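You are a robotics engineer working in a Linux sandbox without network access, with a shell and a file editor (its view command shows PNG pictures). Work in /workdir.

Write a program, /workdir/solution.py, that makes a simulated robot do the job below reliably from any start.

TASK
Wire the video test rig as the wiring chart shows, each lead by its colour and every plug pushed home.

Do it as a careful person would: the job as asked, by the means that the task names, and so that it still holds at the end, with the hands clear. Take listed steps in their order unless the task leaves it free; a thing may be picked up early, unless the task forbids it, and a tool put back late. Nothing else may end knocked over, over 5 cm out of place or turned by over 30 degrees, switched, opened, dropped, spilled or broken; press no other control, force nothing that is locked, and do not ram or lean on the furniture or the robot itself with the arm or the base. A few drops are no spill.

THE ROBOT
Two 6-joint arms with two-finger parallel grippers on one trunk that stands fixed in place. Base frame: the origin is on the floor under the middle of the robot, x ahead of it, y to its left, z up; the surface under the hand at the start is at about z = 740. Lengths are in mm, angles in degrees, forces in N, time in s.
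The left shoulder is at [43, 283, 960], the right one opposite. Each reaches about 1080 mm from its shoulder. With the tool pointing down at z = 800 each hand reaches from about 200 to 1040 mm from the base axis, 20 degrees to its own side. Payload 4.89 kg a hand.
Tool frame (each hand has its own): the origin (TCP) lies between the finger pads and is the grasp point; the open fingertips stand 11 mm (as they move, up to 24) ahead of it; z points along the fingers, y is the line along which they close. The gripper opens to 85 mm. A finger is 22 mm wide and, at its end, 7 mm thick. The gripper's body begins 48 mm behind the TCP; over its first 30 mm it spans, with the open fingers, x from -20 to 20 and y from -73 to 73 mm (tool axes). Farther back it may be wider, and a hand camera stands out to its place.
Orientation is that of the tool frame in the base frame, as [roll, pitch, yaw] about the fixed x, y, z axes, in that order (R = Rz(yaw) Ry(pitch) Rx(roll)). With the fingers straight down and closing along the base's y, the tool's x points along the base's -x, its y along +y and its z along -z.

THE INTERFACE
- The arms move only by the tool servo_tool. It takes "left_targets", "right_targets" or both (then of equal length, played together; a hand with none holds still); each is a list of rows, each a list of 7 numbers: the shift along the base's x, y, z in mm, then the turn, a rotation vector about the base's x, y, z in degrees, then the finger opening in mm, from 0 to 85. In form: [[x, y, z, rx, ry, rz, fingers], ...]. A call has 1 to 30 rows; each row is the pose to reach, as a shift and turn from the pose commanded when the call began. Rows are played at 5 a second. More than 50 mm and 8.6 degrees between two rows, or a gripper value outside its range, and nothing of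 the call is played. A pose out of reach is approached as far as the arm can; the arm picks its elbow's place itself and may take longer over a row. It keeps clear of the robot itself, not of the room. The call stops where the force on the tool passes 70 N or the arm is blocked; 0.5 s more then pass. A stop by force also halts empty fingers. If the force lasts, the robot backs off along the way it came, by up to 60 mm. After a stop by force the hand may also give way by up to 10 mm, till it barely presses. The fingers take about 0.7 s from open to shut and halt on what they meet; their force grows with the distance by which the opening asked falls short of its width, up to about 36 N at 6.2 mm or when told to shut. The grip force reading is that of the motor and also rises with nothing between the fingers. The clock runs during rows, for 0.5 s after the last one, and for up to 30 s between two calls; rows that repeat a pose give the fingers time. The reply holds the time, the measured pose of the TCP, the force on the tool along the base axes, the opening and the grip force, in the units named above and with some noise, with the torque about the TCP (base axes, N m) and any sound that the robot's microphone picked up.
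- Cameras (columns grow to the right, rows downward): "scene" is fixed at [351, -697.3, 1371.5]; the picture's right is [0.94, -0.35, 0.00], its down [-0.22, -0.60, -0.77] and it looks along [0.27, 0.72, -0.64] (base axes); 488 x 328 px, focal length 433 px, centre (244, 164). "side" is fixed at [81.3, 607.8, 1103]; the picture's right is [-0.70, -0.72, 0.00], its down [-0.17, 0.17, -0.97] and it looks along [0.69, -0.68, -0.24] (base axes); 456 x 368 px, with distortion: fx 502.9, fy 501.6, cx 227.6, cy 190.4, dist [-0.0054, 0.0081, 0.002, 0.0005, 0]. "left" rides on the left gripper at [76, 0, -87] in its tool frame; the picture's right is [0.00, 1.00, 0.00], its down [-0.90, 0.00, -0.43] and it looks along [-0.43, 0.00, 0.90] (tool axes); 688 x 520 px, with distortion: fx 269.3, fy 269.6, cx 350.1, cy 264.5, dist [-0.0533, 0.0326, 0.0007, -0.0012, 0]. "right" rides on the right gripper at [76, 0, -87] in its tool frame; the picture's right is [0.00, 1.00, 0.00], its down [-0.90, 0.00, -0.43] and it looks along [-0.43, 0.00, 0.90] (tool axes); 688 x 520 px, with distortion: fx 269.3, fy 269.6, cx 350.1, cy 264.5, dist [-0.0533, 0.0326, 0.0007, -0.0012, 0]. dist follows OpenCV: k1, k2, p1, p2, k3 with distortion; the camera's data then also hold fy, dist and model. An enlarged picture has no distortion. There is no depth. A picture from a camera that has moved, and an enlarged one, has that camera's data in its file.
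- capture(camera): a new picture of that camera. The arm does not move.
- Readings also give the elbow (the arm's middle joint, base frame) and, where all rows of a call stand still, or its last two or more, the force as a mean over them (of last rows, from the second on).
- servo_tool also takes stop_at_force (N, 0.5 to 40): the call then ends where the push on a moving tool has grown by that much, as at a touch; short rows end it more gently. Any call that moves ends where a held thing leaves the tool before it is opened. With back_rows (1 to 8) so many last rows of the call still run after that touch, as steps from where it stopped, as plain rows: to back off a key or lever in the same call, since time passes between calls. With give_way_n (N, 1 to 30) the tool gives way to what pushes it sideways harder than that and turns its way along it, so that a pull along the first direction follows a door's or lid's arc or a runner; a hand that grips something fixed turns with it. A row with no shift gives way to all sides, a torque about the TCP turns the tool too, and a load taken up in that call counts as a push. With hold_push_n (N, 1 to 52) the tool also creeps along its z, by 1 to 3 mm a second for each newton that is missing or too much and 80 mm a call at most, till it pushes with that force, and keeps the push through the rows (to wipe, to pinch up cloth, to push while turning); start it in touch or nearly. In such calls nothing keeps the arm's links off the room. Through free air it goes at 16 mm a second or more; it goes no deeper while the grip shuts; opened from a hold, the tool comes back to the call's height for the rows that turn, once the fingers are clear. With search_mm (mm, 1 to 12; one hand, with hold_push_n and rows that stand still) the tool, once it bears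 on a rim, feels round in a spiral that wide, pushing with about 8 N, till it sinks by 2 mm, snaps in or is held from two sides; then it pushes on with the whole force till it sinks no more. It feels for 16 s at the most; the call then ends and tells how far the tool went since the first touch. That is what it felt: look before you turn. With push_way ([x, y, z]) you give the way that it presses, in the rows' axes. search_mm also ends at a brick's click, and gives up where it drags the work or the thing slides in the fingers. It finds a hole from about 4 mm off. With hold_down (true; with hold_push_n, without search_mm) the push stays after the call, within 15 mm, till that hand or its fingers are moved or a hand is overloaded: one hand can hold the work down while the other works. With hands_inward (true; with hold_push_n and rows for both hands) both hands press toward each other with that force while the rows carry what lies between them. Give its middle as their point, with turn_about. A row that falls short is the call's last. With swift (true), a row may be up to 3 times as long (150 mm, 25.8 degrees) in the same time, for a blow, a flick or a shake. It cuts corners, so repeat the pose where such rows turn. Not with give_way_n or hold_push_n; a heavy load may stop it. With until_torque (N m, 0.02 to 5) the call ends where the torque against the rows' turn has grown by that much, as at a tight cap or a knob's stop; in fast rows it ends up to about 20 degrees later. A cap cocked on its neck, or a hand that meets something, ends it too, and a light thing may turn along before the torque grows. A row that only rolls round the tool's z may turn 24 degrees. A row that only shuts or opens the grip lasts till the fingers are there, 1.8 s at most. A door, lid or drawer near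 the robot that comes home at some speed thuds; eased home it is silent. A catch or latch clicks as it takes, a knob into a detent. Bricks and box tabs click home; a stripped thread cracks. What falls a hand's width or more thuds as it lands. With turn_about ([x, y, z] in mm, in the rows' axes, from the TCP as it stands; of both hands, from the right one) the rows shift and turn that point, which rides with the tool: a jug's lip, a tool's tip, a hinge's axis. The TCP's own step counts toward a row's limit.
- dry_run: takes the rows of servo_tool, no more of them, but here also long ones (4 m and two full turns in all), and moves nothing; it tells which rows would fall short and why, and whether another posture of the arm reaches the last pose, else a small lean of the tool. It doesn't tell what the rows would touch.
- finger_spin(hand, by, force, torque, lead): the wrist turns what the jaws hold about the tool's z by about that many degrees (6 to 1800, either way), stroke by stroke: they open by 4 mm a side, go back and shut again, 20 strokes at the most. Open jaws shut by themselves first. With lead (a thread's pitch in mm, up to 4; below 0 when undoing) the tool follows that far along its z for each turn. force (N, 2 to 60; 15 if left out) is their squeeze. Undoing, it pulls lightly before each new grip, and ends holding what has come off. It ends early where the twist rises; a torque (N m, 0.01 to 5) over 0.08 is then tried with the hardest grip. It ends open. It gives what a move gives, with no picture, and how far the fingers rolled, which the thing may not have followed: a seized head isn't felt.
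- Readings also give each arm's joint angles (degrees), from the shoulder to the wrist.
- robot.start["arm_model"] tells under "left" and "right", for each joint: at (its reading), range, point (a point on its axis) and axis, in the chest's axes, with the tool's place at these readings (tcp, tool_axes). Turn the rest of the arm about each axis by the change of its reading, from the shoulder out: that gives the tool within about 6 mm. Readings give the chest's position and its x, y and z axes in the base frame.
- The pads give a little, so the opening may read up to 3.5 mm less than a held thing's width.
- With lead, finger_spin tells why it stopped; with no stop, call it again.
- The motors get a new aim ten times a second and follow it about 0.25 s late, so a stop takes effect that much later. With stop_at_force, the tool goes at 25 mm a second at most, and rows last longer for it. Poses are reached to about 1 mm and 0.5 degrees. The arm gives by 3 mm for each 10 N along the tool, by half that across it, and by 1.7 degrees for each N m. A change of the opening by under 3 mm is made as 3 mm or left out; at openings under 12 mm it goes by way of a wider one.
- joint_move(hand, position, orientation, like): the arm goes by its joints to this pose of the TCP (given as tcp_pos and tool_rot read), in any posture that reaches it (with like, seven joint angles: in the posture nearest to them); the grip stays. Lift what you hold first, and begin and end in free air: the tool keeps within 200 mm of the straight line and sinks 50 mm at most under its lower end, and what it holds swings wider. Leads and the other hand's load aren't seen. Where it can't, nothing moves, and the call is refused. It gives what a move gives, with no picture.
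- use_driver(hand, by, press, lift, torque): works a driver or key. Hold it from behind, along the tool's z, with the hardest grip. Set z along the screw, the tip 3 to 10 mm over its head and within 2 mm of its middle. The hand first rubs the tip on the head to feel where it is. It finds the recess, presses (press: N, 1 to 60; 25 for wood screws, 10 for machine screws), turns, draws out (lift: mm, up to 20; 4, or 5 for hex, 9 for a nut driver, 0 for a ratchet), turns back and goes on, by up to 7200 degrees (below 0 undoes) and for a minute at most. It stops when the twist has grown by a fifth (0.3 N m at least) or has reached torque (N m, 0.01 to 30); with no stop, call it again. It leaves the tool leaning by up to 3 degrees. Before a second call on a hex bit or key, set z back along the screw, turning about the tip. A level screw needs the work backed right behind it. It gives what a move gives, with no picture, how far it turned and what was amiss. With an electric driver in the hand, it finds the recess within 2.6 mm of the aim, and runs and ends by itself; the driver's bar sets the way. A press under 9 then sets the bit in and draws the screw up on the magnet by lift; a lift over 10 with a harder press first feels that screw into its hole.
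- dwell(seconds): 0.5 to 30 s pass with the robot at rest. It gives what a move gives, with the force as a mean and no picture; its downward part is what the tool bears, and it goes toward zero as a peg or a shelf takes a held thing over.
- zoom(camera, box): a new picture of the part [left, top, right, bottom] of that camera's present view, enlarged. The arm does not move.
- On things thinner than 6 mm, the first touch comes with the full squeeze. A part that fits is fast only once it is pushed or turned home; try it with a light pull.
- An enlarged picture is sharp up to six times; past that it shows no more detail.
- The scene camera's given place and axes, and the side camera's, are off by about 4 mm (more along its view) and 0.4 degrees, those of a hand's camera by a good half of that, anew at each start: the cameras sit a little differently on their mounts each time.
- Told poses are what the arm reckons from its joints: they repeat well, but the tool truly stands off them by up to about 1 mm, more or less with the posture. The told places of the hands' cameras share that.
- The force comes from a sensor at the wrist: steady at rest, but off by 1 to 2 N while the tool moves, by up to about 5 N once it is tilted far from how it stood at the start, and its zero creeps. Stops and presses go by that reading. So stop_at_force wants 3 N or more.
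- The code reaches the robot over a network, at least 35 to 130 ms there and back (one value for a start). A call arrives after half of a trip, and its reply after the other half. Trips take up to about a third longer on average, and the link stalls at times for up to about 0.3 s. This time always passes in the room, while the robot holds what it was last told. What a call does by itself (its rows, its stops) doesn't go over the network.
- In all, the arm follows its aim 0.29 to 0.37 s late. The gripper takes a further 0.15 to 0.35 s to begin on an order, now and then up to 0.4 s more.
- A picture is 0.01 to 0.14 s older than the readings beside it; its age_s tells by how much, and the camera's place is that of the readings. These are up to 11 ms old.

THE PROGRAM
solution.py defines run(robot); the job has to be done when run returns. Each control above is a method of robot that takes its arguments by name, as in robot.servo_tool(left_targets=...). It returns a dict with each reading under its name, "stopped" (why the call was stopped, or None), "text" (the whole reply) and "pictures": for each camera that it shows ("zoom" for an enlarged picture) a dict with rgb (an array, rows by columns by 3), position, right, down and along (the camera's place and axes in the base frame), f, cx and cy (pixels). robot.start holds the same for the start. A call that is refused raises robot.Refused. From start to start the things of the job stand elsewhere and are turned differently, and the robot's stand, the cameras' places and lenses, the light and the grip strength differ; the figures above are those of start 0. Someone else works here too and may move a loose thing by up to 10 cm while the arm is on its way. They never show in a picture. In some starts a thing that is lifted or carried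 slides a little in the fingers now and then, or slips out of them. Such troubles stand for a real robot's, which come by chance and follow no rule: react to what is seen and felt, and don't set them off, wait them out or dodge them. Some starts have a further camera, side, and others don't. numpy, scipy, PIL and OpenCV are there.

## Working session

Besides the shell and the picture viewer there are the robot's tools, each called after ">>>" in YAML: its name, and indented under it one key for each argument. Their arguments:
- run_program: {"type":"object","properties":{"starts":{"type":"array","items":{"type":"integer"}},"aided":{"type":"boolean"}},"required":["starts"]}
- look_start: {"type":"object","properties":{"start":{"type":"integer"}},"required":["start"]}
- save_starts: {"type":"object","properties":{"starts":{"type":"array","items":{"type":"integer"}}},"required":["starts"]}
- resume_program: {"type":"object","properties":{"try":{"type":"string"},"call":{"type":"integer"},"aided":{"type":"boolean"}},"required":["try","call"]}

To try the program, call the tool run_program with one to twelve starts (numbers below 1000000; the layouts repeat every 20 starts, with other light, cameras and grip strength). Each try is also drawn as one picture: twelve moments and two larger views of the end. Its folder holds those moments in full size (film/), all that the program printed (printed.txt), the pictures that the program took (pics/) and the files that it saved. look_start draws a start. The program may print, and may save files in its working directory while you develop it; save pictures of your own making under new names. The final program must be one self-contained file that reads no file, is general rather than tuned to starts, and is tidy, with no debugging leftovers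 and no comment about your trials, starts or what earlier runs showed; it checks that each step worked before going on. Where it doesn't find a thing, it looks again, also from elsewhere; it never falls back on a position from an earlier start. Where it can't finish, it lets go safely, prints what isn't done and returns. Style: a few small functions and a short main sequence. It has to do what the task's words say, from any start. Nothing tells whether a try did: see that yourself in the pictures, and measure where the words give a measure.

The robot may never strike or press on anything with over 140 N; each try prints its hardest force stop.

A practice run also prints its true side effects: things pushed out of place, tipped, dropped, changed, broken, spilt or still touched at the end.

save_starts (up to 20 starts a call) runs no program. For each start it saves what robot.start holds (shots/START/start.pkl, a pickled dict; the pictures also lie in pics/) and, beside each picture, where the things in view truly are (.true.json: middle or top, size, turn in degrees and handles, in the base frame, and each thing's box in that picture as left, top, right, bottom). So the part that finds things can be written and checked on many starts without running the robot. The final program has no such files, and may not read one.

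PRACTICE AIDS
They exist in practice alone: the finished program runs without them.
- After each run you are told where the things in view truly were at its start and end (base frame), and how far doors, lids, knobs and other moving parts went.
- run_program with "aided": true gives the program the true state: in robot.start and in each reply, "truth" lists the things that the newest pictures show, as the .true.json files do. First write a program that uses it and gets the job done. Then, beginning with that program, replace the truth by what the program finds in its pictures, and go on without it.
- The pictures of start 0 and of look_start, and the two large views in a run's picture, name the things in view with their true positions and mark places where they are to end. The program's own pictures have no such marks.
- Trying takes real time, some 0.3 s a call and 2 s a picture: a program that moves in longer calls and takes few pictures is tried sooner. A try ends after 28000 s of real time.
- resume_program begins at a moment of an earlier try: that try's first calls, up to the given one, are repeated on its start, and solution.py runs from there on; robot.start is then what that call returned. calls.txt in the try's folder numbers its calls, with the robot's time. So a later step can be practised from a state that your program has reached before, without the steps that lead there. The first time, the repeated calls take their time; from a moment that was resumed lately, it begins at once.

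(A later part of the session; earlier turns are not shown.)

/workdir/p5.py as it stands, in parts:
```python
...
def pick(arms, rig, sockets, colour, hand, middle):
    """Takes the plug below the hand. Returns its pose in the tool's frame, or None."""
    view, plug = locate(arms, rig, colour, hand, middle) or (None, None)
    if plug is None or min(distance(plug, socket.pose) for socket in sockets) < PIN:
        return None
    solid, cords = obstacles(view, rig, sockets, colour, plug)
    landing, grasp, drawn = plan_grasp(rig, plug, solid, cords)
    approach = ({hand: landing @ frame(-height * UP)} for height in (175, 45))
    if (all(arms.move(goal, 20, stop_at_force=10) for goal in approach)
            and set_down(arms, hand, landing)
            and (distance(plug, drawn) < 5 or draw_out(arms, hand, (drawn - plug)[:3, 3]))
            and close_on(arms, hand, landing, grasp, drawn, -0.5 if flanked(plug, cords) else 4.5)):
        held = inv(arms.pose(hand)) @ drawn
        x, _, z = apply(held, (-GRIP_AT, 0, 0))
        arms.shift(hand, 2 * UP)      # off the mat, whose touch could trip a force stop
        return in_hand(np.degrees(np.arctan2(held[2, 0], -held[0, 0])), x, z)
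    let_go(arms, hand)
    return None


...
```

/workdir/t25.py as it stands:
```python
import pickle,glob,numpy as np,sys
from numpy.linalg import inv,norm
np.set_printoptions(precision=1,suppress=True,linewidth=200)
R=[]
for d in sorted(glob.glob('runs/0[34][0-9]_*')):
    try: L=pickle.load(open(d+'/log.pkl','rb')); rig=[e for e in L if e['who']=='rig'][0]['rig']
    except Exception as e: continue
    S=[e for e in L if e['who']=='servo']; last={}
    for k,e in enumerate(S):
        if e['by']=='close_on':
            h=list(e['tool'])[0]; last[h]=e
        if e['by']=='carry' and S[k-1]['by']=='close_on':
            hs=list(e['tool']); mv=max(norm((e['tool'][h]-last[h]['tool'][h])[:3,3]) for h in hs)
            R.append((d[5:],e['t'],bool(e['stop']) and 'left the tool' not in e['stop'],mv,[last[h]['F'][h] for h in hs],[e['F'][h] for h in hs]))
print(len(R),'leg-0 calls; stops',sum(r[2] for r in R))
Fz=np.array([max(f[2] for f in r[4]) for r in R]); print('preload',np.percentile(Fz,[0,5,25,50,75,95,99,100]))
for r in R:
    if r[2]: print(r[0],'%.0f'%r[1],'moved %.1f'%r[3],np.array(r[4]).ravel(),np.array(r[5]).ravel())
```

>>> run_program:
  starts: [269,209,249,229]
  aided: true

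```text
start 269: the program ran to its end; ended at 1528 s after 642 calls; force stops 0; side effects: none; picture: runs/050_start269/film.png
truly, at the start (base frame, mm): video lead middle [679.0, 56.0, 753.0]; jack plug middle [682.0, 288.0, 756.0], turned -150.0 degrees; jack plug middle [676.0, -176.0, 756.0], turned 1.0 degrees; audio lead middle [646.0, -89.0, 753.0]; jack plug middle [649.0, 142.0, 756.0], turned -151.0 degrees; jack plug middle [642.0, -321.0, 756.0], turned -5.0 degrees; video lead middle [617.0, 45.0, 753.0]; jack plug middle [620.0, 277.0, 756.0], turned -150.0 degrees; jack plug middle [613.0, -187.0, 756.0], turned -3.0 degrees; video lead middle [584.0, -75.0, 753.0]; jack plug middle [587.0, 157.0, 756.0], turned -146.0 degrees; jack plug middle [581.0, -307.0, 756.0], turned -5.0 degrees; audio lead middle [555.0, 64.0, 753.0]; jack plug middle [559.0, 296.0, 756.0], turned -144.0 degrees; jack plug middle [552.0, -168.0, 756.0], turned -3.0 degrees; video lead middle [522.0, -86.0, 753.0]
truly, at the end (base frame, mm): video lead middle [587.0, -30.0, 769.0]; jack plug middle [706.0, 49.0, 792.0], turned 41.0 degrees; jack plug middle [705.0, -115.0, 792.0], turned 100.0 degrees; audio lead middle [586.0, 197.0, 770.0]; jack plug middle [707.0, 248.0, 792.0], turned -5.0 degrees; jack plug middle [707.0, 145.0, 792.0], turned 122.0 degrees; video lead middle [584.0, -241.0, 768.0]; jack plug middle [704.0, -191.0, 792.0], turned 40.0 degrees; jack plug middle [702.0, -303.0, 792.0], turned -144.0 degrees; video lead middle [598.0, -17.0, 778.0]; jack plug middle [707.0, 113.0, 792.0], turned 49.0 degrees; jack plug middle [704.0, -147.0, 792.0], turned 145.0 degrees; audio lead middle [587.0, 236.0, 772.0]; jack plug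 middle [708.0, 292.0, 792.0], turned 110.0 degrees; jack plug middle [707.0, 177.0, 792.0], turned 17.0 degrees; video lead middle [585.0, -12.0, 770.0]
snapped 14 max gap 2.0

start 209: the program ran to its end; ended at 1755 s after 733 calls; force stops 0; side effects: none; picture: runs/050_start209/film.png
truly, at the start (base frame, mm): video lead middle [679.0, 56.0, 753.0]; jack plug middle [682.0, 288.0, 756.0], turned -150.0 degrees; jack plug middle [676.0, -176.0, 756.0], turned 1.0 degrees; audio lead middle [646.0, -89.0, 753.0]; jack plug middle [649.0, 142.0, 756.0], turned -151.0 degrees; jack plug middle [642.0, -321.0, 756.0], turned -5.0 degrees; video lead middle [617.0, 45.0, 753.0]; jack plug middle [620.0, 277.0, 756.0], turned -150.0 degrees; jack plug middle [613.0, -187.0, 756.0], turned -3.0 degrees; video lead middle [584.0, -75.0, 753.0]; jack plug middle [587.0, 157.0, 756.0], turned -146.0 degrees; jack plug middle [581.0, -307.0, 756.0], turned -5.0 degrees; audio lead middle [555.0, 64.0, 753.0]; jack plug middle [559.0, 296.0, 756.0], turned -144.0 degrees; jack plug middle [552.0, -168.0, 756.0], turned -3.0 degrees; video lead middle [522.0, -86.0, 753.0]
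truly, at the end (base frame, mm): video lead middle [588.0, -31.0, 769.0]; jack plug middle [707.0, 49.0, 792.0], turned 56.0 degrees; jack plug middle [706.0, -116.0, 792.0], turned 101.0 degrees; audio lead middle [602.0, 147.0, 774.0]; jack plug middle [710.0, 245.0, 792.0], turned 53.0 degrees; jack plug middle [709.0, 145.0, 792.0], turned 140.0 degrees; video lead middle [588.0, -244.0, 773.0]; jack plug middle [703.0, -303.0, 792.0], turned 90.0 degrees; jack plug middle [705.0, -191.0, 792.0], turned -82.0 degrees; video lead middle [600.0, -18.0, 778.0]; jack plug middle [708.0, 113.0, 792.0], turned 58.0 degrees; jack plug middle [705.0, -148.0, 792.0], turned -139.0 degrees; audio lead middle [589.0, 233.0, 771.0]; jack plug middle [711.0, 289.0, 792.0], turned 124.0 degrees; jack plug middle [709.0, 177.0, 792.0], turned 58.0 degrees; video lead middle [586.0, -13.0, 770.0]
snapped 14 max gap 3.5

start 249: the program ran to its end; ended at 1505 s after 645 calls; force stops 0; side effects: none; picture: runs/050_start249/film.png
truly, at the start (base frame, mm): video lead middle [679.0, 56.0, 753.0]; jack plug middle [683.0, 288.0, 756.0], turned -150.0 degrees; jack plug middle [676.0, -176.0, 756.0], turned 1.0 degrees; audio lead middle [646.0, -90.0, 753.0]; jack plug middle [649.0, 142.0, 756.0], turned -151.0 degrees; jack plug middle [642.0, -322.0, 756.0], turned -5.0 degrees; video lead middle [617.0, 45.0, 753.0]; jack plug middle [620.0, 277.0, 756.0], turned -150.0 degrees; jack plug middle [613.0, -187.0, 756.0], turned -3.0 degrees; video lead middle [584.0, -75.0, 753.0]; jack plug middle [588.0, 157.0, 756.0], turned -146.0 degrees; jack plug middle [581.0, -307.0, 756.0], turned -5.0 degrees; audio lead middle [555.0, 64.0, 753.0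]; jack plug middle [559.0, 296.0, 756.0], turned -144.0 degrees; jack plug middle [552.0, -168.0, 756.0], turned -3.0 degrees; video lead middle [522.0, -86.0, 753.0]
truly, at the end (base frame, mm): video lead middle [588.0, -30.0, 769.0]; jack plug middle [707.0, 50.0, 792.0], turned 33.0 degrees; jack plug middle [705.0, -115.0, 792.0], turned 121.0 degrees; audio lead middle [588.0, 199.0, 770.0]; jack plug middle [709.0, 247.0, 792.0], turned 76.0 degrees; jack plug middle [708.0, 146.0, 792.0], turned 164.0 degrees; video lead middle [588.0, -233.0, 767.0]; jack plug middle [704.0, -191.0, 792.0], turned 40.0 degrees; jack plug middle [702.0, -303.0, 792.0], turned -161.0 degrees; video lead middle [599.0, -16.0, 778.0]; jack plug middle [708.0, 114.0, 792.0], turned 56.0 degrees; jack plug middle [705.0, -147.0, 792.0], turned -125.0 degrees; audio lead middle [588.0, 237.0, 771.0]; jack plug middle [709.0, 291.0, 792.0], turned 70.0 degrees; jack plug middle [708.0, 178.0, 792.0], turned 51.0 degrees; video lead middle [585.0, -11.0, 770.0]
snapped 14 max gap 1.0

start 229: the program ran to its end; ended at 1752 s after 717 calls; force stops 0; side effects: none; picture: runs/050_start229/film.png
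truly, at the start (base frame, mm): video lead middle [679.0, 56.0, 753.0]; jack plug middle [683.0, 288.0, 756.0], turned -150.0 degrees; jack plug middle [676.0, -176.0, 756.0], turned 1.0 degrees; audio lead middle [646.0, -90.0, 753.0]; jack plug middle [649.0, 142.0, 756.0], turned -151.0 degrees; jack plug middle [642.0, -322.0, 756.0], turned -5.0 degrees; video lead middle [617.0, 45.0, 753.0]; jack plug middle [620.0, 277.0, 756.0], turned -150.0 degrees; jack plug middle [613.0, -187.0, 756.0], turned -3.0 degrees; video lead middle [584.0, -75.0, 753.0]; jack plug middle [588.0, 157.0, 756.0], turned -146.0 degrees; jack plug middle [581.0, -307.0, 756.0], turned -5.0 degrees; audio lead middle [555.0, 64.0, 753.0]; jack plug middle [559.0, 296.0, 756.0], turned -144.0 degrees; jack plug middle [552.0, -168.0, 756.0], turned -3.0 degrees; video lead middle [522.0, -86.0, 753.0]
truly, at the end (base frame, mm): video lead middle [588.0, -32.0, 770.0]; jack plug middle [707.0, 48.0, 792.0], turned 75.0 degrees; jack plug middle [705.0, -115.0, 792.0], turned 101.0 degrees; audio lead middle [585.0, 202.0, 772.0]; jack plug middle [706.0, 249.0, 792.0], turned 55.0 degrees; jack plug middle [709.0, 144.0, 792.0], turned -135.0 degrees; video lead middle [588.0, -230.0, 768.0]; jack plug middle [703.0, -303.0, 792.0], turned -46.0 degrees; jack plug middle [704.0, -191.0, 792.0], turned -99.0 degrees; video lead middle [599.0, -18.0, 778.0]; jack plug middle [708.0, 112.0, 792.0], turned 70.0 degrees; jack plug middle [705.0, -147.0, 792.0], turned 105.0 degrees; audio lead middle [594.0, 222.0, 771.0]; jack plug middle [708.0, 293.0, 792.0], turned -1.0 degrees; jack plug middle [709.0, 176.0, 792.0], turned 89.0 degrees; video lead middle [585.0, -11.0, 770.0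]
snapped 14 max gap 5.0
```

```bash
cd /workdir; python stats4.py 050 500 | grep -v "^    [0-9]* [a-z]*: T[0-9]* F([^)]*) !carry T[0-9]* @[^ ]* @[^ ]* \* \*$"; sed -i "s/runs\/0\[34\]\[0-9\]_\*/runs\/050_*/" t25.py; sed -i "s/S\[k-1\]\['by'\]=='close_on'/S[k-1]['by']=='pick'/" t25.py; python t25.py; grep -h inspect runs/050*/trace.txt; grep -c "STOP!" runs/050*/trace.txt
```

```text
050_start209
    1085 purple: T1085 F(l,carry1 0.2) !carry T1168 @-127,256,8/94 @-90,-222,6/-69 pull LAY !carry T1303 @-142,206,6/14 @-159,-218,6/-95 !pick T1391 @-150,200,6/1 @-148,-193,7/-102 * *
050_start229
    1082 purple: T1082 F(l,carry1 0.5) !carry T1164 @-177,254,6/88 @-91,-213,5/-60 pull LAY !carry T1290 @-128,204,8/84 @-146,-275,6/-89 * *
    1417 white: T1417 F(l,carry0 0.9) !carry T1506 @-156,290,7/85 !pick @-166,-183,5/-79 T1591 @-159,246,6/83 @-155,-196,7/-59 * *
050_start249
050_start269
    1309 white: T1309 pull F(l,carry0 0.5) !carry T1396 @-160,311,7/89 @-165,-178,7/-88 * *
58 leg-0 calls; stops 1
preload [0.  0.3 0.8 1.1 2.1 4.4 6.6 7.5]
050_start269 1370 moved 1.9 [-1.7 -0.3  0.1 -0.1 -0.2  1.5] [-1.3  0.5 -1.3  1.4  0.6  0.3]
 1755 inspect [-4.1  3.5  0.8 -1.8 -1.2 -1.4 -1.3 -2.  -1.3 -1.5 -1.1 -0.7 -0.9 -1.6] [1, 1, 1, 1, 1, 1, 1, 1, 1, 1, 1, 1, 1, 1]
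 1752 inspect [-0.1  5.   0.4  2.9 -1.   0.4 -0.6 -1.6 -1.1 -0.1 -0.9 -0.4  0.1 -1.3] [1, 1, 1, 1, 1, 1, 1, 1, 1, 1, 1, 1, 1, 1]
 1505 inspect [-1.   1.  -0.4 -1.7 -0.7  0.  -1.6 -1.7 -1.6 -1.3 -2.  -0.4 -0.2 -0.8] [1, 1, 1, 1, 1, 1, 1, 1, 1, 1, 1, 1, 1, 1]
 1528 inspect [-0.6  2.   0.5 -0.  -0.3  0.7 -0.3 -2.5 -1.2 -0.1 -1.   0.6 -0.1 -1.3] [1, 1, 1, 1, 1, 1, 1, 1, 1, 1, 1, 1, 1, 1]
runs/050_start209/trace.txt:1
runs/050_start229/trace.txt:0
runs/050_start249/trace.txt:1
runs/050_start269/trace.txt:0
```

```bash
cd /workdir && sed -i 's/arms.shift(hand, 2 \* UP)      # off/arms.shift(hand, 3 * UP)      # off/' p5.py && cat p1.py p2.py p3.py p4.py p5.py > solution.py && cp solution.py sol_v4.py && python -c "import solution" && awk 'length>120' solution.py; wc -l solution.py; (python -m pyflakes solution.py 2>/dev/null || echo "no pyflakes"); grep -n "open(\|pickle\|truth\|print(" solution.py; diff sol_v3.py solution.py
```

```text
922 solution.py
no pyflakes
919:                print(f"Not done: one {socket.colour} plug is not seen to be home in its socket.")
921:        print(f"Not done: the wiring, since {trouble}.")
420c420
< @dataclass
---
> @dataclass(eq=False)
495,496c495,497
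< def find_again(arms, rig, socket):
<     """Takes note of where an empty socket is now, in case its box has shifted."""
---
> def find_again(arms, rig, sockets):
>     """Takes note of where the empty sockets are now, in case a box has shifted."""
>     sought = [socket for socket in sockets if not socket.filled]
498,499c499,500
<         for pose in poses:
<             if abs(across(socket.pose, pose)) < 15 and distance(socket.pose, pose) < 40:
---
>         for pose, socket in product(poses, sought):
>             if socket in sought and abs(across(socket.pose, pose)) < 15 and distance(socket.pose, pose) < 40:
501c502,504
<                 return
---
>                 sought.remove(socket)
>         if not sought:
>             return
669,670c672,676
< def close_on(arms, hand, landing, grasp, shallow):
<     """Slides the fingers from where they landed to the grasp, and shuts them. Tells whether they hold a plug."""
---
> def close_on(arms, hand, landing, grasp, plug, reach):
>     """Slides the fingers from where they landed to the grasp, and shuts them. Tells whether they hold the plug.
> 
>     Their tips go past its axis by about reach at most: a deeper hold brings the gripper too near the monitor.
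>     """
674,675c680,682
<     if shallow:
<         arms.move({hand: frame(CORD * UP) @ grasp})
---
>     excess = TIP - reach - apply(inv(arms.pose(hand)) @ plug, (-GRIP_AT, 0, 0))[2]
>     if excess > 1:
>         arms.shift(hand, -excess * arms.pose(hand)[:3, 2])
697c704
<             and close_on(arms, hand, landing, grasp, flanked(plug, cords))):
---
>             and close_on(arms, hand, landing, grasp, drawn, -0.5 if flanked(plug, cords) else 4.5)):
699a707
>         arms.shift(hand, 3 * UP)      # off the mat, whose touch could trip a force stop
705,706c713,714
< def put_down(arms, tools):
<     """Lays what the hands hold on the mat, with the tools at about those poses."""
---
> def put_down(arms, tools, keep=None):
>     """Lays what the hands hold on the mat, with the tools at about those poses. One hand may keep its hold."""
709c717
<     for hand in tools:
---
>     for hand in (hand for hand in tools if hand != keep):
758a767,775
> def lay_anew(arms, rig, held, grasps, hand, other):
>     """Frees a snagged lead: the other hand puts its end back, and this one draws it out and lays it on top."""
>     side = HANDS[hand]
>     top, end = (rig @ frame((-130, side * y, z), -side * 90) @ inv(held[hand]) for y, z in ((280, 520), (-200, RADIUS)))
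>     put_down(arms, grasps, keep=hand)
>     step_aside(arms, rig, other, [end])
>     put_down(arms, {hand: end if arms.move({hand: top}, stop_at_force=7) else grasps[hand]})
> 
> 
774c791,794
<     put_down(arms, grasps)
---
>     if all(hand in held and arms.holds(hand) and distance(arms.pose(hand), grasps[hand]) > 20 for hand in HANDS):
>         lay_anew(arms, rig, held, grasps, *sorted(held, key=lambda hand: -HANDS[hand] * places[hand]))
>     else:
>         put_down(arms, grasps)
876,877c896,897
<         for socket in empty if attempt else ():
<             find_again(arms, rig, socket)
---
>         if attempt:
>             find_again(arms, rig, sockets)
899c919
<                 print(f"Not done: one {socket.colour} plug is not home in its socket.")
---
>                 print(f"Not done: one {socket.colour} plug is not seen to be home in its socket.")
```

>>> run_program:
  starts: [120,121,122,123,124,125,126,127,128,129]

```text
start 120: the program ran to its end; ended at 901 s after 404 calls; force stops 0; side effects: none; picture: runs/051_start120/film.png
truly, at the start (base frame, mm): video lead middle [742.0, 48.0, 753.0]; jack plug middle [742.0, 280.0, 756.0], turned -59.0 degrees; jack plug middle [742.0, -184.0, 756.0], turned -20.0 degrees; audio lead middle [711.0, -98.0, 753.0]; jack plug middle [711.0, 134.0, 756.0], turned -62.0 degrees; jack plug middle [711.0, -330.0, 756.0], turned -53.0 degrees; video lead middle [680.0, 36.0, 753.0]; jack plug middle [680.0, 268.0, 756.0], turned -62.0 degrees; jack plug middle [680.0, -196.0, 756.0], turned -53.0 degrees; video lead middle [649.0, -84.0, 753.0]; jack plug middle [649.0, 148.0, 756.0], turned -63.0 degrees; jack plug middle [649.0, -316.0, 756.0], turned -32.0 degrees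; audio lead middle [618.0, 54.0, 753.0]; jack plug middle [618.0, 286.0, 756.0], turned -40.0 degrees; jack plug middle [618.0, -178.0, 756.0], turned -24.0 degrees; video lead middle [587.0, -96.0, 753.0]
truly, at the end (base frame, mm): video lead middle [652.0, -39.0, 769.0]; jack plug middle [770.0, 43.0, 792.0], turned 82.0 degrees; jack plug middle [770.0, -122.0, 792.0], turned 102.0 degrees; audio lead middle [650.0, 191.0, 770.0]; jack plug middle [770.0, 241.0, 792.0], turned 73.0 degrees; jack plug middle [770.0, 138.0, 792.0], turned 121.0 degrees; video lead middle [650.0, -252.0, 770.0]; jack plug middle [770.0, -198.0, 792.0], turned -78.0 degrees; jack plug middle [770.0, -310.0, 792.0], turned -135.0 degrees; video lead middle [663.0, -24.0, 778.0]; jack plug middle [770.0, 107.0, 792.0], turned 63.0 degrees; jack plug middle [770.0, -154.0, 792.0], turned -123.0 degrees; audio lead middle [649.0, 230.0, 772.0]; jack plug middle [770.0, 285.0, 792.0], turned 95.0 degrees; jack plug middle [770.0, 171.0, 792.0], turned 26.0 degrees; video lead middle [649.0, -20.0, 770.0]

start 121: the program ran to its end; ended at 934 s after 405 calls; force stops 0; side effects: none; picture: runs/051_start121/film.png
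truly, at the start (base frame, mm): video lead middle [735.0, -6.0, 753.0]; jack plug middle [736.0, 226.0, 756.0], turned -68.0 degrees; jack plug middle [735.0, -238.0, 756.0], turned -14.0 degrees; audio lead middle [704.0, -152.0, 753.0]; jack plug middle [704.0, 80.0, 756.0], turned -70.0 degrees; jack plug middle [703.0, -384.0, 756.0], turned -48.0 degrees; video lead middle [673.0, -18.0, 753.0]; jack plug middle [674.0, 214.0, 756.0], turned -70.0 degrees; jack plug middle [673.0, -250.0, 756.0], turned -48.0 degrees; video lead middle [642.0, -138.0, 753.0]; jack plug middle [643.0, 94.0, 756.0], turned -67.0 degrees; jack plug middle [641.0, -370.0, 756.0], turned -25.0 degrees; audio lead middle [611.0, 0.0, 753.0]; jack plug middle [612.0, 232.0, 756.0], turned -39.0 degrees; jack plug middle [611.0, -232.0, 756.0], turned -19.0 degrees; video lead middle [580.0, -150.0, 753.0]
truly, at the end (base frame, mm): video lead middle [645.0, -93.0, 769.0]; jack plug middle [764.0, -12.0, 792.0], turned 81.0 degrees; jack plug middle [763.0, -177.0, 792.0], turned 99.0 degrees; audio lead middle [643.0, 137.0, 770.0]; jack plug middle [764.0, 187.0, 792.0], turned 77.0 degrees; jack plug middle [764.0, 84.0, 792.0], turned -167.0 degrees; video lead middle [643.0, -306.0, 770.0]; jack plug middle [763.0, -253.0, 792.0], turned -89.0 degrees; jack plug middle [763.0, -365.0, 792.0], turned 138.0 degrees; video lead middle [656.0, -79.0, 778.0]; jack plug middle [764.0, 52.0, 792.0], turned -13.0 degrees; jack plug middle [763.0, -209.0, 792.0], turned 110.0 degrees; audio lead middle [643.0, 176.0, 772.0]; jack plug middle [765.0, 231.0, 792.0], turned -116.0 degrees; jack plug middle [764.0, 116.0, 792.0], turned 48.0 degrees; video lead middle [643.0, -75.0,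 770.0]

start 122: the program ran to its end; ended at 1075 s after 472 calls; force stops 0; side effects: none; picture: runs/051_start122/film.png
truly, at the start (base frame, mm): video lead middle [679.0, 102.0, 753.0]; jack plug middle [678.0, 334.0, 756.0], turned -68.0 degrees; jack plug middle [680.0, -130.0, 756.0], turned -14.0 degrees; audio lead middle [649.0, -44.0, 753.0]; jack plug middle [648.0, 188.0, 756.0], turned -69.0 degrees; jack plug middle [649.0, -276.0, 756.0], turned -47.0 degrees; video lead middle [617.0, 90.0, 753.0]; jack plug middle [616.0, 322.0, 756.0], turned -69.0 degrees; jack plug middle [618.0, -142.0, 756.0], turned -47.0 degrees; video lead middle [586.0, -30.0, 753.0]; jack plug middle [586.0, 202.0, 756.0], turned -66.0 degrees; jack plug middle [587.0, -262.0, 756.0], turned -25.0 degrees; audio lead middle [555.0, 108.0, 753.0]; jack plug middle [554.0, 340.0, 756.0], turned -39.0 degrees; jack plug middle [556.0, -124.0, 756.0], turned -18.0 degrees; video lead middle [525.0, -42.0, 753.0]
truly, at the end (base frame, mm): video lead middle [589.0, 15.0, 769.0]; jack plug middle [707.0, 97.0, 792.0], turned 56.0 degrees; jack plug middle [708.0, -67.0, 792.0], turned 146.0 degrees; audio lead middle [586.0, 245.0, 770.0]; jack plug middle [707.0, 296.0, 792.0], turned 84.0 degrees; jack plug middle [707.0, 193.0, 792.0], turned 139.0 degrees; video lead middle [588.0, -197.0, 770.0]; jack plug middle [708.0, -143.0, 792.0], turned -44.0 degrees; jack plug middle [709.0, -256.0, 792.0], turned -166.0 degrees; video lead middle [600.0, 30.0, 778.0]; jack plug middle [707.0, 161.0, 792.0], turned -14.0 degrees; jack plug middle [708.0, -99.0, 792.0], turned 125.0 degrees; audio lead middle [586.0, 284.0, 772.0]; jack plug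 middle [707.0, 340.0, 792.0], turned 152.0 degrees; jack plug middle [707.0, 225.0, 792.0], turned 9.0 degrees; video lead middle [587.0, 38.0, 770.0]

start 123: the program ran to its end; ended at 1075 s after 464 calls; force stops 0; side effects: none; picture: runs/051_start123/film.png
truly, at the start (base frame, mm): video lead middle [692.0, 198.0, 753.0]; jack plug middle [692.0, 430.0, 756.0], turned -59.0 degrees; jack plug middle [692.0, -34.0, 756.0], turned -20.0 degrees; audio lead middle [661.0, 52.0, 753.0]; jack plug middle [661.0, 284.0, 756.0], turned -62.0 degrees; jack plug middle [661.0, -180.0, 756.0], turned -53.0 degrees; video lead middle [630.0, 186.0, 753.0]; jack plug middle [630.0, 418.0, 756.0], turned -62.0 degrees; jack plug middle [630.0, -46.0, 756.0], turned -53.0 degrees; video lead middle [599.0, 66.0, 753.0]; jack plug middle [599.0, 298.0, 756.0], turned -63.0 degrees; jack plug middle [599.0, -166.0, 756.0], turned -32.0 degrees; audio lead middle [568.0, 204.0, 753.0]; jack plug middle [568.0, 436.0, 756.0], turned -40.0 degrees; jack plug middle [568.0, -28.0, 756.0], turned -24.0 degrees; video lead middle [537.0, 54.0, 753.0]
truly, at the end (base frame, mm): video lead middle [602.0, 111.0, 769.0]; jack plug middle [720.0, 192.0, 792.0], turned 69.0 degrees; jack plug middle [720.0, 28.0, 792.0], turned 101.0 degrees; audio lead middle [600.0, 340.0, 770.0]; jack plug middle [720.0, 391.0, 792.0], turned 70.0 degrees; jack plug middle [720.0, 288.0, 792.0], turned -93.0 degrees; video lead middle [600.0, -102.0, 770.0]; jack plug middle [720.0, -48.0, 792.0], turned -1.0 degrees; jack plug middle [720.0, -160.0, 792.0], turned -157.0 degrees; video lead middle [613.0, 125.0, 778.0]; jack plug middle [720.0, 256.0,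 792.0], turned 3.0 degrees; jack plug middle [720.0, -4.0, 792.0], turned -179.0 degrees; audio lead middle [599.0, 380.0, 771.0]; jack plug middle [720.0, 435.0, 792.0], turned -100.0 degrees; jack plug middle [720.0, 320.0, 792.0], turned -87.0 degrees; video lead middle [599.0, 130.0, 770.0]

start 124: the program ran to its end; ended at 959 s after 406 calls; force stops 0; side effects: none; picture: runs/051_start124/film.png
truly, at the start (base frame, mm): video lead middle [787.0, 141.0, 753.0]; jack plug middle [785.0, 373.0, 756.0], turned -67.0 degrees; jack plug middle [788.0, -91.0, 756.0], turned -14.0 degrees; audio lead middle [756.0, -5.0, 753.0]; jack plug middle [755.0, 227.0, 756.0], turned -69.0 degrees; jack plug middle [758.0, -237.0, 756.0], turned -47.0 degrees; video lead middle [725.0, 129.0, 753.0]; jack plug middle [723.0, 361.0, 756.0], turned -69.0 degrees; jack plug middle [726.0, -103.0, 756.0], turned -47.0 degrees; video lead middle [694.0, 8.0, 753.0]; jack plug middle [693.0, 240.0, 756.0], turned -66.0 degrees; jack plug middle [696.0, -224.0, 756.0], turned -25.0 degrees; audio lead middle [663.0, 146.0, 753.0]; jack plug middle [661.0, 378.0, 756.0], turned -39.0 degrees; jack plug middle [664.0, -86.0, 756.0], turned -18.0 degrees; video lead middle [632.0, -4.0, 753.0]
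truly, at the end (base frame, mm): video lead middle [697.0, 53.0, 769.0]; jack plug middle [815.0, 135.0, 792.0], turned 72.0 degrees; jack plug middle [816.0, -29.0, 792.0], turned 103.0 degrees; audio lead middle [693.0, 283.0, 770.0]; jack plug middle [814.0, 334.0, 792.0], turned 69.0 degrees; jack plug middle [814.0, 231.0, 792.0], turned -88.0 degrees; video lead middle [697.0, -160.0, 770.0]; jack plug middle [816.0, -105.0, 792.0], turned 75.0 degrees; jack plug middle [817.0, -217.0, 792.0], turned 167.0 degrees; video lead middle [708.0, 68.0, 778.0]; jack plug middle [815.0, 199.0, 792.0], turned 12.0 degrees; jack plug middle [816.0, -61.0, 792.0], turned -130.0 degrees; audio lead middle [693.0, 324.0, 772.0]; jack plug middle [814.0, 378.0, 792.0], turned 119.0 degrees; jack plug middle [814.0, 263.0, 792.0], turned -88.0 degrees; video lead middle [695.0, 72.0, 770.0]

start 125: the program ran to its end; ended at 1094 s after 462 calls; force stops 0; side effects: none; picture: runs/051_start125/film.png
truly, at the start (base frame, mm): video lead middle [692.0, 148.0, 753.0]; jack plug middle [692.0, 380.0, 756.0], turned -59.0 degrees; jack plug middle [692.0, -84.0, 756.0], turned -20.0 degrees; audio lead middle [661.0, 2.0, 753.0]; jack plug middle [661.0, 234.0, 756.0], turned -62.0 degrees; jack plug middle [661.0, -230.0, 756.0], turned -53.0 degrees; video lead middle [630.0, 136.0, 753.0]; jack plug middle [630.0, 368.0, 756.0], turned -62.0 degrees; jack plug middle [630.0, -96.0, 756.0], turned -53.0 degrees; video lead middle [599.0, 16.0, 753.0]; jack plug middle [599.0, 248.0, 756.0], turned -63.0 degrees; jack plug middle [599.0, -216.0, 756.0], turned -32.0 degrees; audio lead middle [568.0, 154.0, 753.0]; jack plug middle [568.0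, 386.0, 756.0], turned -40.0 degrees; jack plug middle [568.0, -78.0, 756.0], turned -24.0 degrees; video lead middle [537.0, 4.0, 753.0]
truly, at the end (base frame, mm): video lead middle [602.0, 61.0, 769.0]; jack plug middle [720.0, 143.0, 792.0], turned 76.0 degrees; jack plug middle [720.0, -22.0, 792.0], turned 145.0 degrees; audio lead middle [600.0, 291.0, 770.0]; jack plug middle [720.0, 341.0, 792.0], turned 82.0 degrees; jack plug middle [720.0, 239.0, 792.0], turned -160.0 degrees; video lead middle [600.0, -152.0, 770.0]; jack plug middle [720.0, -98.0, 792.0], turned 5.0 degrees; jack plug middle [720.0, -210.0, 792.0], turned -168.0 degrees; video lead middle [613.0, 75.0, 778.0]; jack plug middle [720.0, 207.0, 792.0], turned 47.0 degrees; jack plug middle [720.0, -54.0, 792.0], turned -146.0 degrees; audio lead middle [599.0, 330.0, 772.0]; jack plug middle [720.0, 385.0, 792.0], turned 136.0 degrees; jack plug middle [720.0, 271.0, 792.0], turned 15.0 degrees; video lead middle [599.0, 79.0, 770.0]

start 126: the program ran to its end; ended at 923 s after 418 calls; force stops 0; side effects: none; picture: runs/051_start126/film.png
truly, at the start (base frame, mm): video lead middle [677.0, -7.0, 753.0]; jack plug middle [679.0, 225.0, 756.0], turned -68.0 degrees; jack plug middle [676.0, -239.0, 756.0], turned -14.0 degrees; audio lead middle [645.0, -152.0, 753.0]; jack plug middle [647.0, 79.0, 756.0], turned -70.0 degrees; jack plug middle [644.0, -385.0, 756.0], turned -48.0 degrees; video lead middle [615.0, -18.0, 753.0]; jack plug middle [617.0, 214.0, 756.0], turned -70.0 degrees; jack plug middle [614.0, -250.0, 756.0], turned -48.0 degrees; video lead middle [583.0, -138.0, 753.0]; jack plug middle [585.0, 94.0, 756.0], turned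 -67.0 degrees; jack plug middle [582.0, -370.0, 756.0], turned -25.0 degrees; audio lead middle [554.0, 0.0, 753.0]; jack plug middle [555.0, 232.0, 756.0], turned -40.0 degrees; jack plug middle [552.0, -232.0, 756.0], turned -19.0 degrees; video lead middle [521.0, -150.0, 753.0]
truly, at the end (base frame, mm): video lead middle [587.0, -94.0, 769.0]; jack plug middle [706.0, -13.0, 792.0], turned 76.0 degrees; jack plug middle [704.0, -177.0, 792.0], turned 100.0 degrees; audio lead middle [586.0, 137.0, 770.0]; jack plug middle [707.0, 186.0, 792.0], turned 81.0 degrees; jack plug middle [706.0, 83.0, 792.0], turned -179.0 degrees; video lead middle [584.0, -306.0, 770.0]; jack plug middle [704.0, -253.0, 792.0], turned 45.0 degrees; jack plug middle [703.0, -365.0, 792.0], turned -120.0 degrees; video lead middle [598.0, -79.0, 778.0]; jack plug middle [706.0, 51.0, 792.0], turned 57.0 degrees; jack plug middle [704.0, -209.0, 792.0], turned -114.0 degrees; audio lead middle [586.0, 175.0, 772.0]; jack plug middle [707.0, 230.0, 792.0], turned -119.0 degrees; jack plug middle [707.0, 115.0, 792.0], turned 31.0 degrees; video lead middle [584.0, -75.0, 770.0]

start 127: the program ran to its end; ended at 926 s after 420 calls; force stops 0; side effects: none; picture: runs/051_start127/film.png
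truly, at the start (base frame, mm): video lead middle [728.0, 193.0, 753.0]; jack plug middle [730.0, 425.0, 756.0], turned -68.0 degrees; jack plug middle [725.0, -39.0, 756.0], turned -15.0 degrees; audio lead middle [695.0, 48.0, 753.0]; jack plug middle [697.0, 279.0, 756.0], turned -70.0 degrees; jack plug middle [692.0, -185.0, 756.0], turned -48.0 degrees; video lead middle [665.0, 182.0, 753.0]; jack plug middle [668.0, 414.0, 756.0], turned -70.0 degrees; jack plug middle [663.0, -50.0, 756.0], turned -48.0 degrees; video lead middle [633.0, 62.0, 753.0]; jack plug middle [636.0, 294.0, 756.0], turned -67.0 degrees; jack plug middle [631.0, -170.0, 756.0], turned -26.0 degrees; audio lead middle [604.0, 200.0, 753.0]; jack plug middle [606.0, 432.0, 756.0], turned -40.0 degrees; jack plug middle [601.0, -32.0, 756.0], turned -19.0 degrees; video lead middle [571.0, 51.0, 753.0]
truly, at the end (base frame, mm): video lead middle [637.0, 107.0, 769.0]; jack plug middle [756.0, 187.0, 792.0], turned 68.0 degrees; jack plug middle [754.0, 23.0, 792.0], turned 99.0 degrees; audio lead middle [637.0, 337.0, 770.0]; jack plug middle [758.0, 386.0, 792.0], turned 75.0 degrees; jack plug middle [757.0, 283.0, 792.0], turned -89.0 degrees; video lead middle [633.0, -106.0, 770.0]; jack plug middle [753.0, -53.0, 792.0], turned -12.0 degrees; jack plug middle [752.0, -165.0, 792.0], turned -135.0 degrees; video lead middle [648.0, 122.0, 778.0]; jack plug middle [757.0, 251.0, 792.0], turned 47.0 degrees; jack plug middle [754.0, -9.0, 792.0], turned -124.0 degrees; audio lead middle [637.0, 378.0, 771.0]; jack plug middle [759.0, 430.0, 792.0], turned 78.0 degrees; jack plug middle [757.0, 315.0, 792.0], turned -89.0 degrees; video lead middle [634.0, 126.0, 770.0]

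start 128: the program ran to its end; ended at 901 s after 406 calls; force stops 0; side effects: none; picture: runs/051_start128/film.png
truly, at the start (base frame, mm): video lead middle [689.0, 192.0, 753.0]; jack plug middle [692.0, 424.0, 756.0], turned -69.0 degrees; jack plug middle [685.0, -40.0, 756.0], turned -15.0 degrees; audio lead middle [656.0, 46.0, 753.0]; jack plug middle [659.0, 278.0, 756.0], turned -70.0 degrees; jack plug middle [652.0, -186.0, 756.0], turned -48.0 degrees; video lead middle [627.0, 181.0, 753.0]; jack plug middle [630.0, 413.0, 756.0], turned -70.0 degrees; jack plug middle [623.0, -51.0, 756.0], turned -48.0 degrees; video lead middle [594.0, 61.0, 753.0]; jack plug middle [597.0, 293.0, 756.0], turned -68.0 degrees; jack plug middle [590.0, -171.0, 756.0], turned -26.0 degrees; audio lead middle [565.0, 200.0, 753.0]; jack plug middle [568.0, 431.0, 756.0], turned -40.0 degrees; jack plug middle [561.0, -32.0, 756.0], turned -19.0 degrees; video lead middle [532.0, 50.0, 753.0]
truly, at the end (base frame, mm): video lead middle [597.0, 106.0, 769.0]; jack plug middle [717.0, 185.0, 792.0], turned -54.0 degrees; jack plug middle [715.0, 22.0, 792.0], turned 98.0 degrees; audio lead middle [599.0, 336.0, 770.0]; jack plug middle [720.0, 384.0, 792.0], turned 81.0 degrees; jack plug middle [719.0, 281.0, 792.0], turned -94.0 degrees; video lead middle [592.0, -107.0, 770.0]; jack plug middle [713.0, -54.0, 792.0], turned -25.0 degrees; jack plug middle [712.0, -167.0, 792.0], turned -168.0 degrees; video lead middle [609.0, 120.0, 778.0]; jack plug middle [718.0, 249.0, 792.0], turned 64.0 degrees; jack plug middle [714.0, -10.0, 792.0], turned -125.0 degrees; audio lead middle [599.0, 375.0, 772.0]; jack plug middle [721.0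, 428.0, 792.0], turned 119.0 degrees; jack plug middle [719.0, 313.0, 792.0], turned -88.0 degrees; video lead middle [595.0, 124.0, 770.0]

start 129: the program ran to its end; ended at 962 s after 408 calls; force stops 0; side effects: none; picture: runs/051_start129/film.png
truly, at the start (base frame, mm): video lead middle [679.0, 56.0, 753.0]; jack plug middle [683.0, 288.0, 756.0], turned -150.0 degrees; jack plug middle [676.0, -176.0, 756.0], turned 1.0 degrees; audio lead middle [646.0, -90.0, 753.0]; jack plug middle [649.0, 142.0, 756.0], turned -151.0 degrees; jack plug middle [642.0, -322.0, 756.0], turned -5.0 degrees; video lead middle [617.0, 45.0, 753.0]; jack plug middle [620.0, 277.0, 756.0], turned -150.0 degrees; jack plug middle [613.0, -187.0, 756.0], turned -3.0 degrees; video lead middle [584.0, -75.0, 753.0]; jack plug middle [588.0, 157.0, 756.0], turned -146.0 degrees; jack plug middle [581.0, -307.0, 756.0], turned -5.0 degrees; audio lead middle [555.0, 64.0, 753.0]; jack plug middle [559.0, 296.0, 756.0], turned -144.0 degrees; jack plug middle [552.0, -168.0, 756.0], turned -3.0 degrees; video lead middle [522.0, -86.0, 753.0]
truly, at the end (base frame, mm): video lead middle [587.0, -30.0, 769.0]; jack plug middle [706.0, 50.0, 792.0], turned 28.0 degrees; jack plug middle [705.0, -115.0, 792.0], turned 103.0 degrees; audio lead middle [587.0, 199.0, 770.0]; jack plug middle [708.0, 248.0, 792.0], turned 81.0 degrees; jack plug middle [707.0, 146.0, 792.0], turned 133.0 degrees; video lead middle [583.0, -241.0, 770.0]; jack plug middle [704.0, -191.0, 792.0], turned 49.0 degrees; jack plug middle [702.0, -303.0, 792.0], turned -141.0 degrees; video lead middle [599.0, -16.0, 778.0]; jack plug middle [707.0, 114.0, 792.0],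 turned 13.0 degrees; jack plug middle [705.0, -147.0, 792.0], turned -116.0 degrees; audio lead middle [587.0, 238.0, 772.0]; jack plug middle [708.0, 292.0, 792.0], turned 108.0 degrees; jack plug middle [708.0, 178.0, 792.0], turned -13.0 degrees; video lead middle [585.0, -12.0, 770.0]
```

```bash
cd /workdir; cat fin.py fin2.py seq.py rep.py pp.py; python seq.py $(ls -d runs/051_* | xargs -n1 basename) | cut -c1-260; cat runs/051_*/printed.txt | head; python fin2.py 051
```

```text
# python fin.py PREFIX [first last] -> v/a.png : per run the chart as read and the two last hand pictures (socket strip)
import sys,glob,json,os,numpy as np,cv2
from PIL import Image,ImageDraw
runs=sorted(glob.glob(f'runs/{sys.argv[1]}_start*'))
if len(sys.argv)>2: runs=runs[int(sys.argv[2]):int(sys.argv[3])]
rows=[]
for r in runs:
    fs=sorted(glob.glob(r+'/pics/*_zoom.png'),key=lambda f:int(os.path.basename(f).split('_')[0]))
    js=[json.load(open(f[:-3]+'json')) for f in fs]
    along=lambda j: j.get('along') or j.get('camera',{}).get('along')
    chart=[f for f,j in zip(fs[:14],js) if abs(along(j)[2])<0.9 and along(j)[0]>0.4][-1]
    ims=[Image.open(chart).convert('RGB')]+[Image.open(f).convert('RGB').rotate(180) for f in fs[-2:]]
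    ims=[i.resize((int(i.width*300/i.height),300)) for i in ims]
    ims[0]=ims[0].rotate(180)
    row=Image.new('RGB',(sum(i.width for i in ims),300)); x=0
    for i in ims: row.paste(i,(x,0)); x+=i.width
    ImageDraw.Draw(row).text((3,3),r[5:],fill=(255,0,0)); rows.append(row)
out=Image.new('RGB',(rows[0].width,300*len(rows)))
for k,r in enumerate(rows): out.paste(r,(0,300*k))
out.save('v/a.png'); print(out.size)
# python fin2.py PREFIX -> v/a.png : the two last hand pictures of each run, small
import sys,glob,os
from PIL import Image,ImageDraw
runs=sorted(glob.glob(f'runs/{sys.argv[1]}_start*')); W,H=350,185
out=Image.new('RGB',(4*W,H*((len(runs)+1)//2)))
for k,r in enumerate(runs):
    fs=sorted(glob.glob(r+'/pics/*_zoom.png'),key=lambda f:int(os.path.basename(f).split('_')[0]))
    for j,f in enumerate(fs[-2:]):
        im=Image.open(f).convert('RGB').rotate(180); im=im.resize((W,W*im.height//im.width)).crop((0,0,W,H))
        if not j: ImageDraw.Draw(im).text((3,3),r[5:],fill=(255,0,0))
        out.paste(im,(W*(2*(k%2)+j),H*(k//2)))
out.save('v/a.png')
# python seq.py RUN : the zoom pictures of a tidy run, classed by their focal length; shows where a step was repeated
import sys,glob,json,os,re
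for r in sys.argv[1:]:
    r='runs/'+r
    C=[l.split() for l in open(r+'/calls.txt') if re.match(r'\d+ ',l)]
    Z=[c for c in C if c[3]=='zoom']
    fs=sorted(glob.glob(r+'/pics/*_zoom.json'),key=lambda f:int(os.path.basename(f).split('_')[0]))
    out=''
    for c,f in zip(Z,fs):
        j=json.load(open(f)); k=j['f']
        out+='o' if k<500 else 'c' if k<700 else 'H' if k<1170 else 'L' if k<1290 else 'k' if k<1450 else 'r'
    print(r[5:],len(Z),len(fs),out.replace('Hr','i'))
# python rep.py RUN.. : durations of the calls between a pick that was repeated and the next look
import sys,glob,json,os,re
for r in sys.argv[1:]:
    r='runs/'+r
    C=[l.split() for l in open(r+'/calls.txt') if re.match(r'\d+ ',l)]
    Z=[c for c in C if c[3]=='zoom']
    fs=sorted(glob.glob(r+'/pics/*_zoom.json'),key=lambda f:int(os.path.basename(f).split('_')[0]))
    out=''
    for f in fs:
        k=json.load(open(f))['f']; out+='o' if k<500 else 'c' if k<700 else 'H' if k<1170 else 'L' if k<1290 else 'k' if k<1450 else 'r'
    for m in re.finditer('Lo',out):
        a,b=int(Z[m.start()][0]),int(Z[m.start()+1][0])
        print(r[5:],'picture',m.start(),'t',C[a-1][1],' '.join('%.1f'%(float(C[k][1])-float(C[k-1][1])) for k in range(a,b-1)))
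# python pp.py RUN k0,k1,.. cols : montage of the k-th zoom pictures of a tidy run
import sys,glob,os,re
from PIL import Image,ImageDraw
r='runs/'+sys.argv[1]; ks=[int(k) for k in sys.argv[2].split(',')]; n=int(sys.argv[3])
Z=[l.split() for l in open(r+'/calls.txt') if l.strip().endswith('zoom')]
fs=sorted(glob.glob(r+'/pics/*_zoom.png'),key=lambda f:int(os.path.basename(f).split('_')[0]))
W=1280//n; H=W*3//4; out=Image.new('RGB',(W*n,H*((len(ks)+n-1)//n)))
for i,k in enumerate(ks):
    im=Image.open(fs[k]).convert('RGB').rotate(180).resize((W,H)); ImageDraw.Draw(im).text((3,3),f'{k} call {Z[k][0]} t={Z[k][1]}',fill=(255,0,0)); out.paste(im,(W*(i%n),H*(i//n)))
out.save('v/a.png')
051_start120 97 97 kkoooocooooooooooooooooLLLLiiiooLLLLiiooLLLLiiooLLLLiiooLLLLiiooLLLLiiiooLLLLiioo
051_start121 95 95 kkoooocooooooooooooooooLLLLiiooLLLLiiiooLLLLiiooLLLLiiooLLLLiiooLLLLiiooLLLLiioo
051_start122 117 117 kkoooocooooooooooooooooLLLLiiooLLLLiiiiooLLLLiiiooLLLLiiooLLLLiiiooLLLLiiooLLLLooooLLLLooooLLLLiioo
051_start123 109 109 kkoooocooooooooooooooooLLLLiiooLLLLiiooLLLLiiooLLLLiiooLLLLooooLLLLiiooLLLLiiooLLLLooooLLLLiioo
051_start124 93 93 kkoooocooooooooooooooooLLLLiiooLLLLiiooLLLLiiooLLLLiiooLLLLiiooLLLLiiooLLLLiioo
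051_start125 109 109 kkoooocooooooooooooooooLLLLiiooLLLLooooLLLLiiooLLLLiiooLLLLooooLLLLiiooLLLLiiooLLLLiiooLLLLiioo
051_start126 107 107 kkoooocooooooooooooooooLLLLiiiooLLLLiiiooLLLLiiiooLLLLiiooLLLLiiiooLLLLiiiiooLLLLiiioo
051_start127 101 101 kkoooocooooooooooooooooLLLLiiooLLLLiiooLLLLiiooLLLLiiooLLLLiiiooLLLLiiiooLLLLiiiioo
051_start128 95 95 kkoooocooooooooooooooooLLLLiiiooLLLLiiooLLLLiiooLLLLiiooLLLLiiooLLLLiiooLLLLiioo
051_start129 99 99 kkoooocooooooooooooooooLLLLiiiiooLLLLiiiooLLLLiiooLLLLiiooLLLLiiooLLLLiiooLLLLiioo
```

View /workdir/v/a.png

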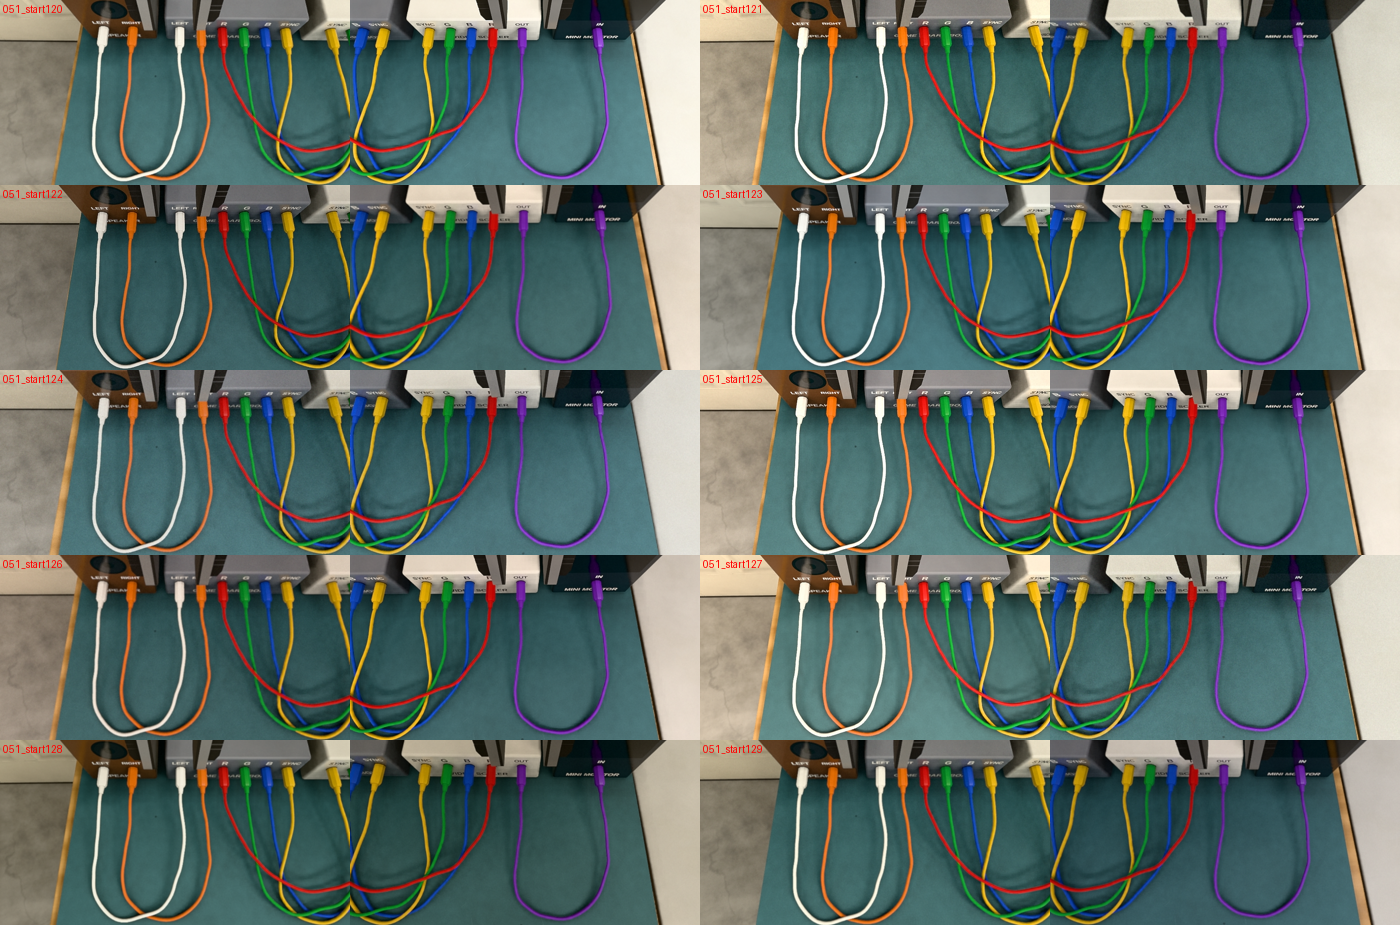

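```bash
cd /workdir && python rep.py 051_start122 051_start123 051_start125; echo; python rep.py 042_start116 042_start119; head -5 runs/051_start122/calls.txt; python fin.py 051 2 6
```

```text
051_start122 picture 94 t 817.8 7.7 6.1 5.6 1.6 1.1 3.3 1.4 1.1 1.5 3.9 1.6 1.9 1.7 1.9 3.4
051_start122 picture 102 t 900.3 7.7 6.1 5.7 1.8 1.1 3.3 4.1 1.5 1.5 3.8 1.9 1.8 1.9 1.9 3.5
051_start123 picture 66 t 564.9 7.8 6.1 5.7 1.7 1.2 3.3 2.8 1.3 1.5 1.7 1.9 4.0 1.7 1.9 3.5
051_start123 picture 94 t 901.2 7.8 6.1 5.8 1.2 1.3 1.9 1.1 2.5 1.3 1.5 3.8 1.7 1.9 1.7 1.9 3.5
051_start125 picture 36 t 212.1 7.7 6.3 5.7 2.0 1.1 3.4 1.5 1.2 1.5 1.8 2.0 3.9 1.5 2.0 3.6
051_start125 picture 64 t 535.6 7.7 6.2 5.6 1.8 1.2 3.5 2.5 1.4 1.5 3.9 1.8 1.9 2.0 1.9 3.6

042_start116 picture 76 t 688.6 8.0 6.1 5.7 1.9 3.4 2.6 1.4 1.6 3.6 1.8 1.9 1.8 2.0 3.5
042_start119 picture 66 t 558.0 7.8 6.1 5.9 1.7 3.0 1.4 1.5 1.7 1.9 3.5 1.8 1.9 3.7
042_start119 picture 96 t 901.5 7.6 6.0 5.7 1.7 3.2 1.3 1.5 1.9 1.9 3.7 1.6 1.9 3.7
1 2.1 s servo_tool
2 2.1 s zoom
3 2.5 s zoom
4 2.9 s zoom
5 3.0 s zoom
(1200, 1200)
```

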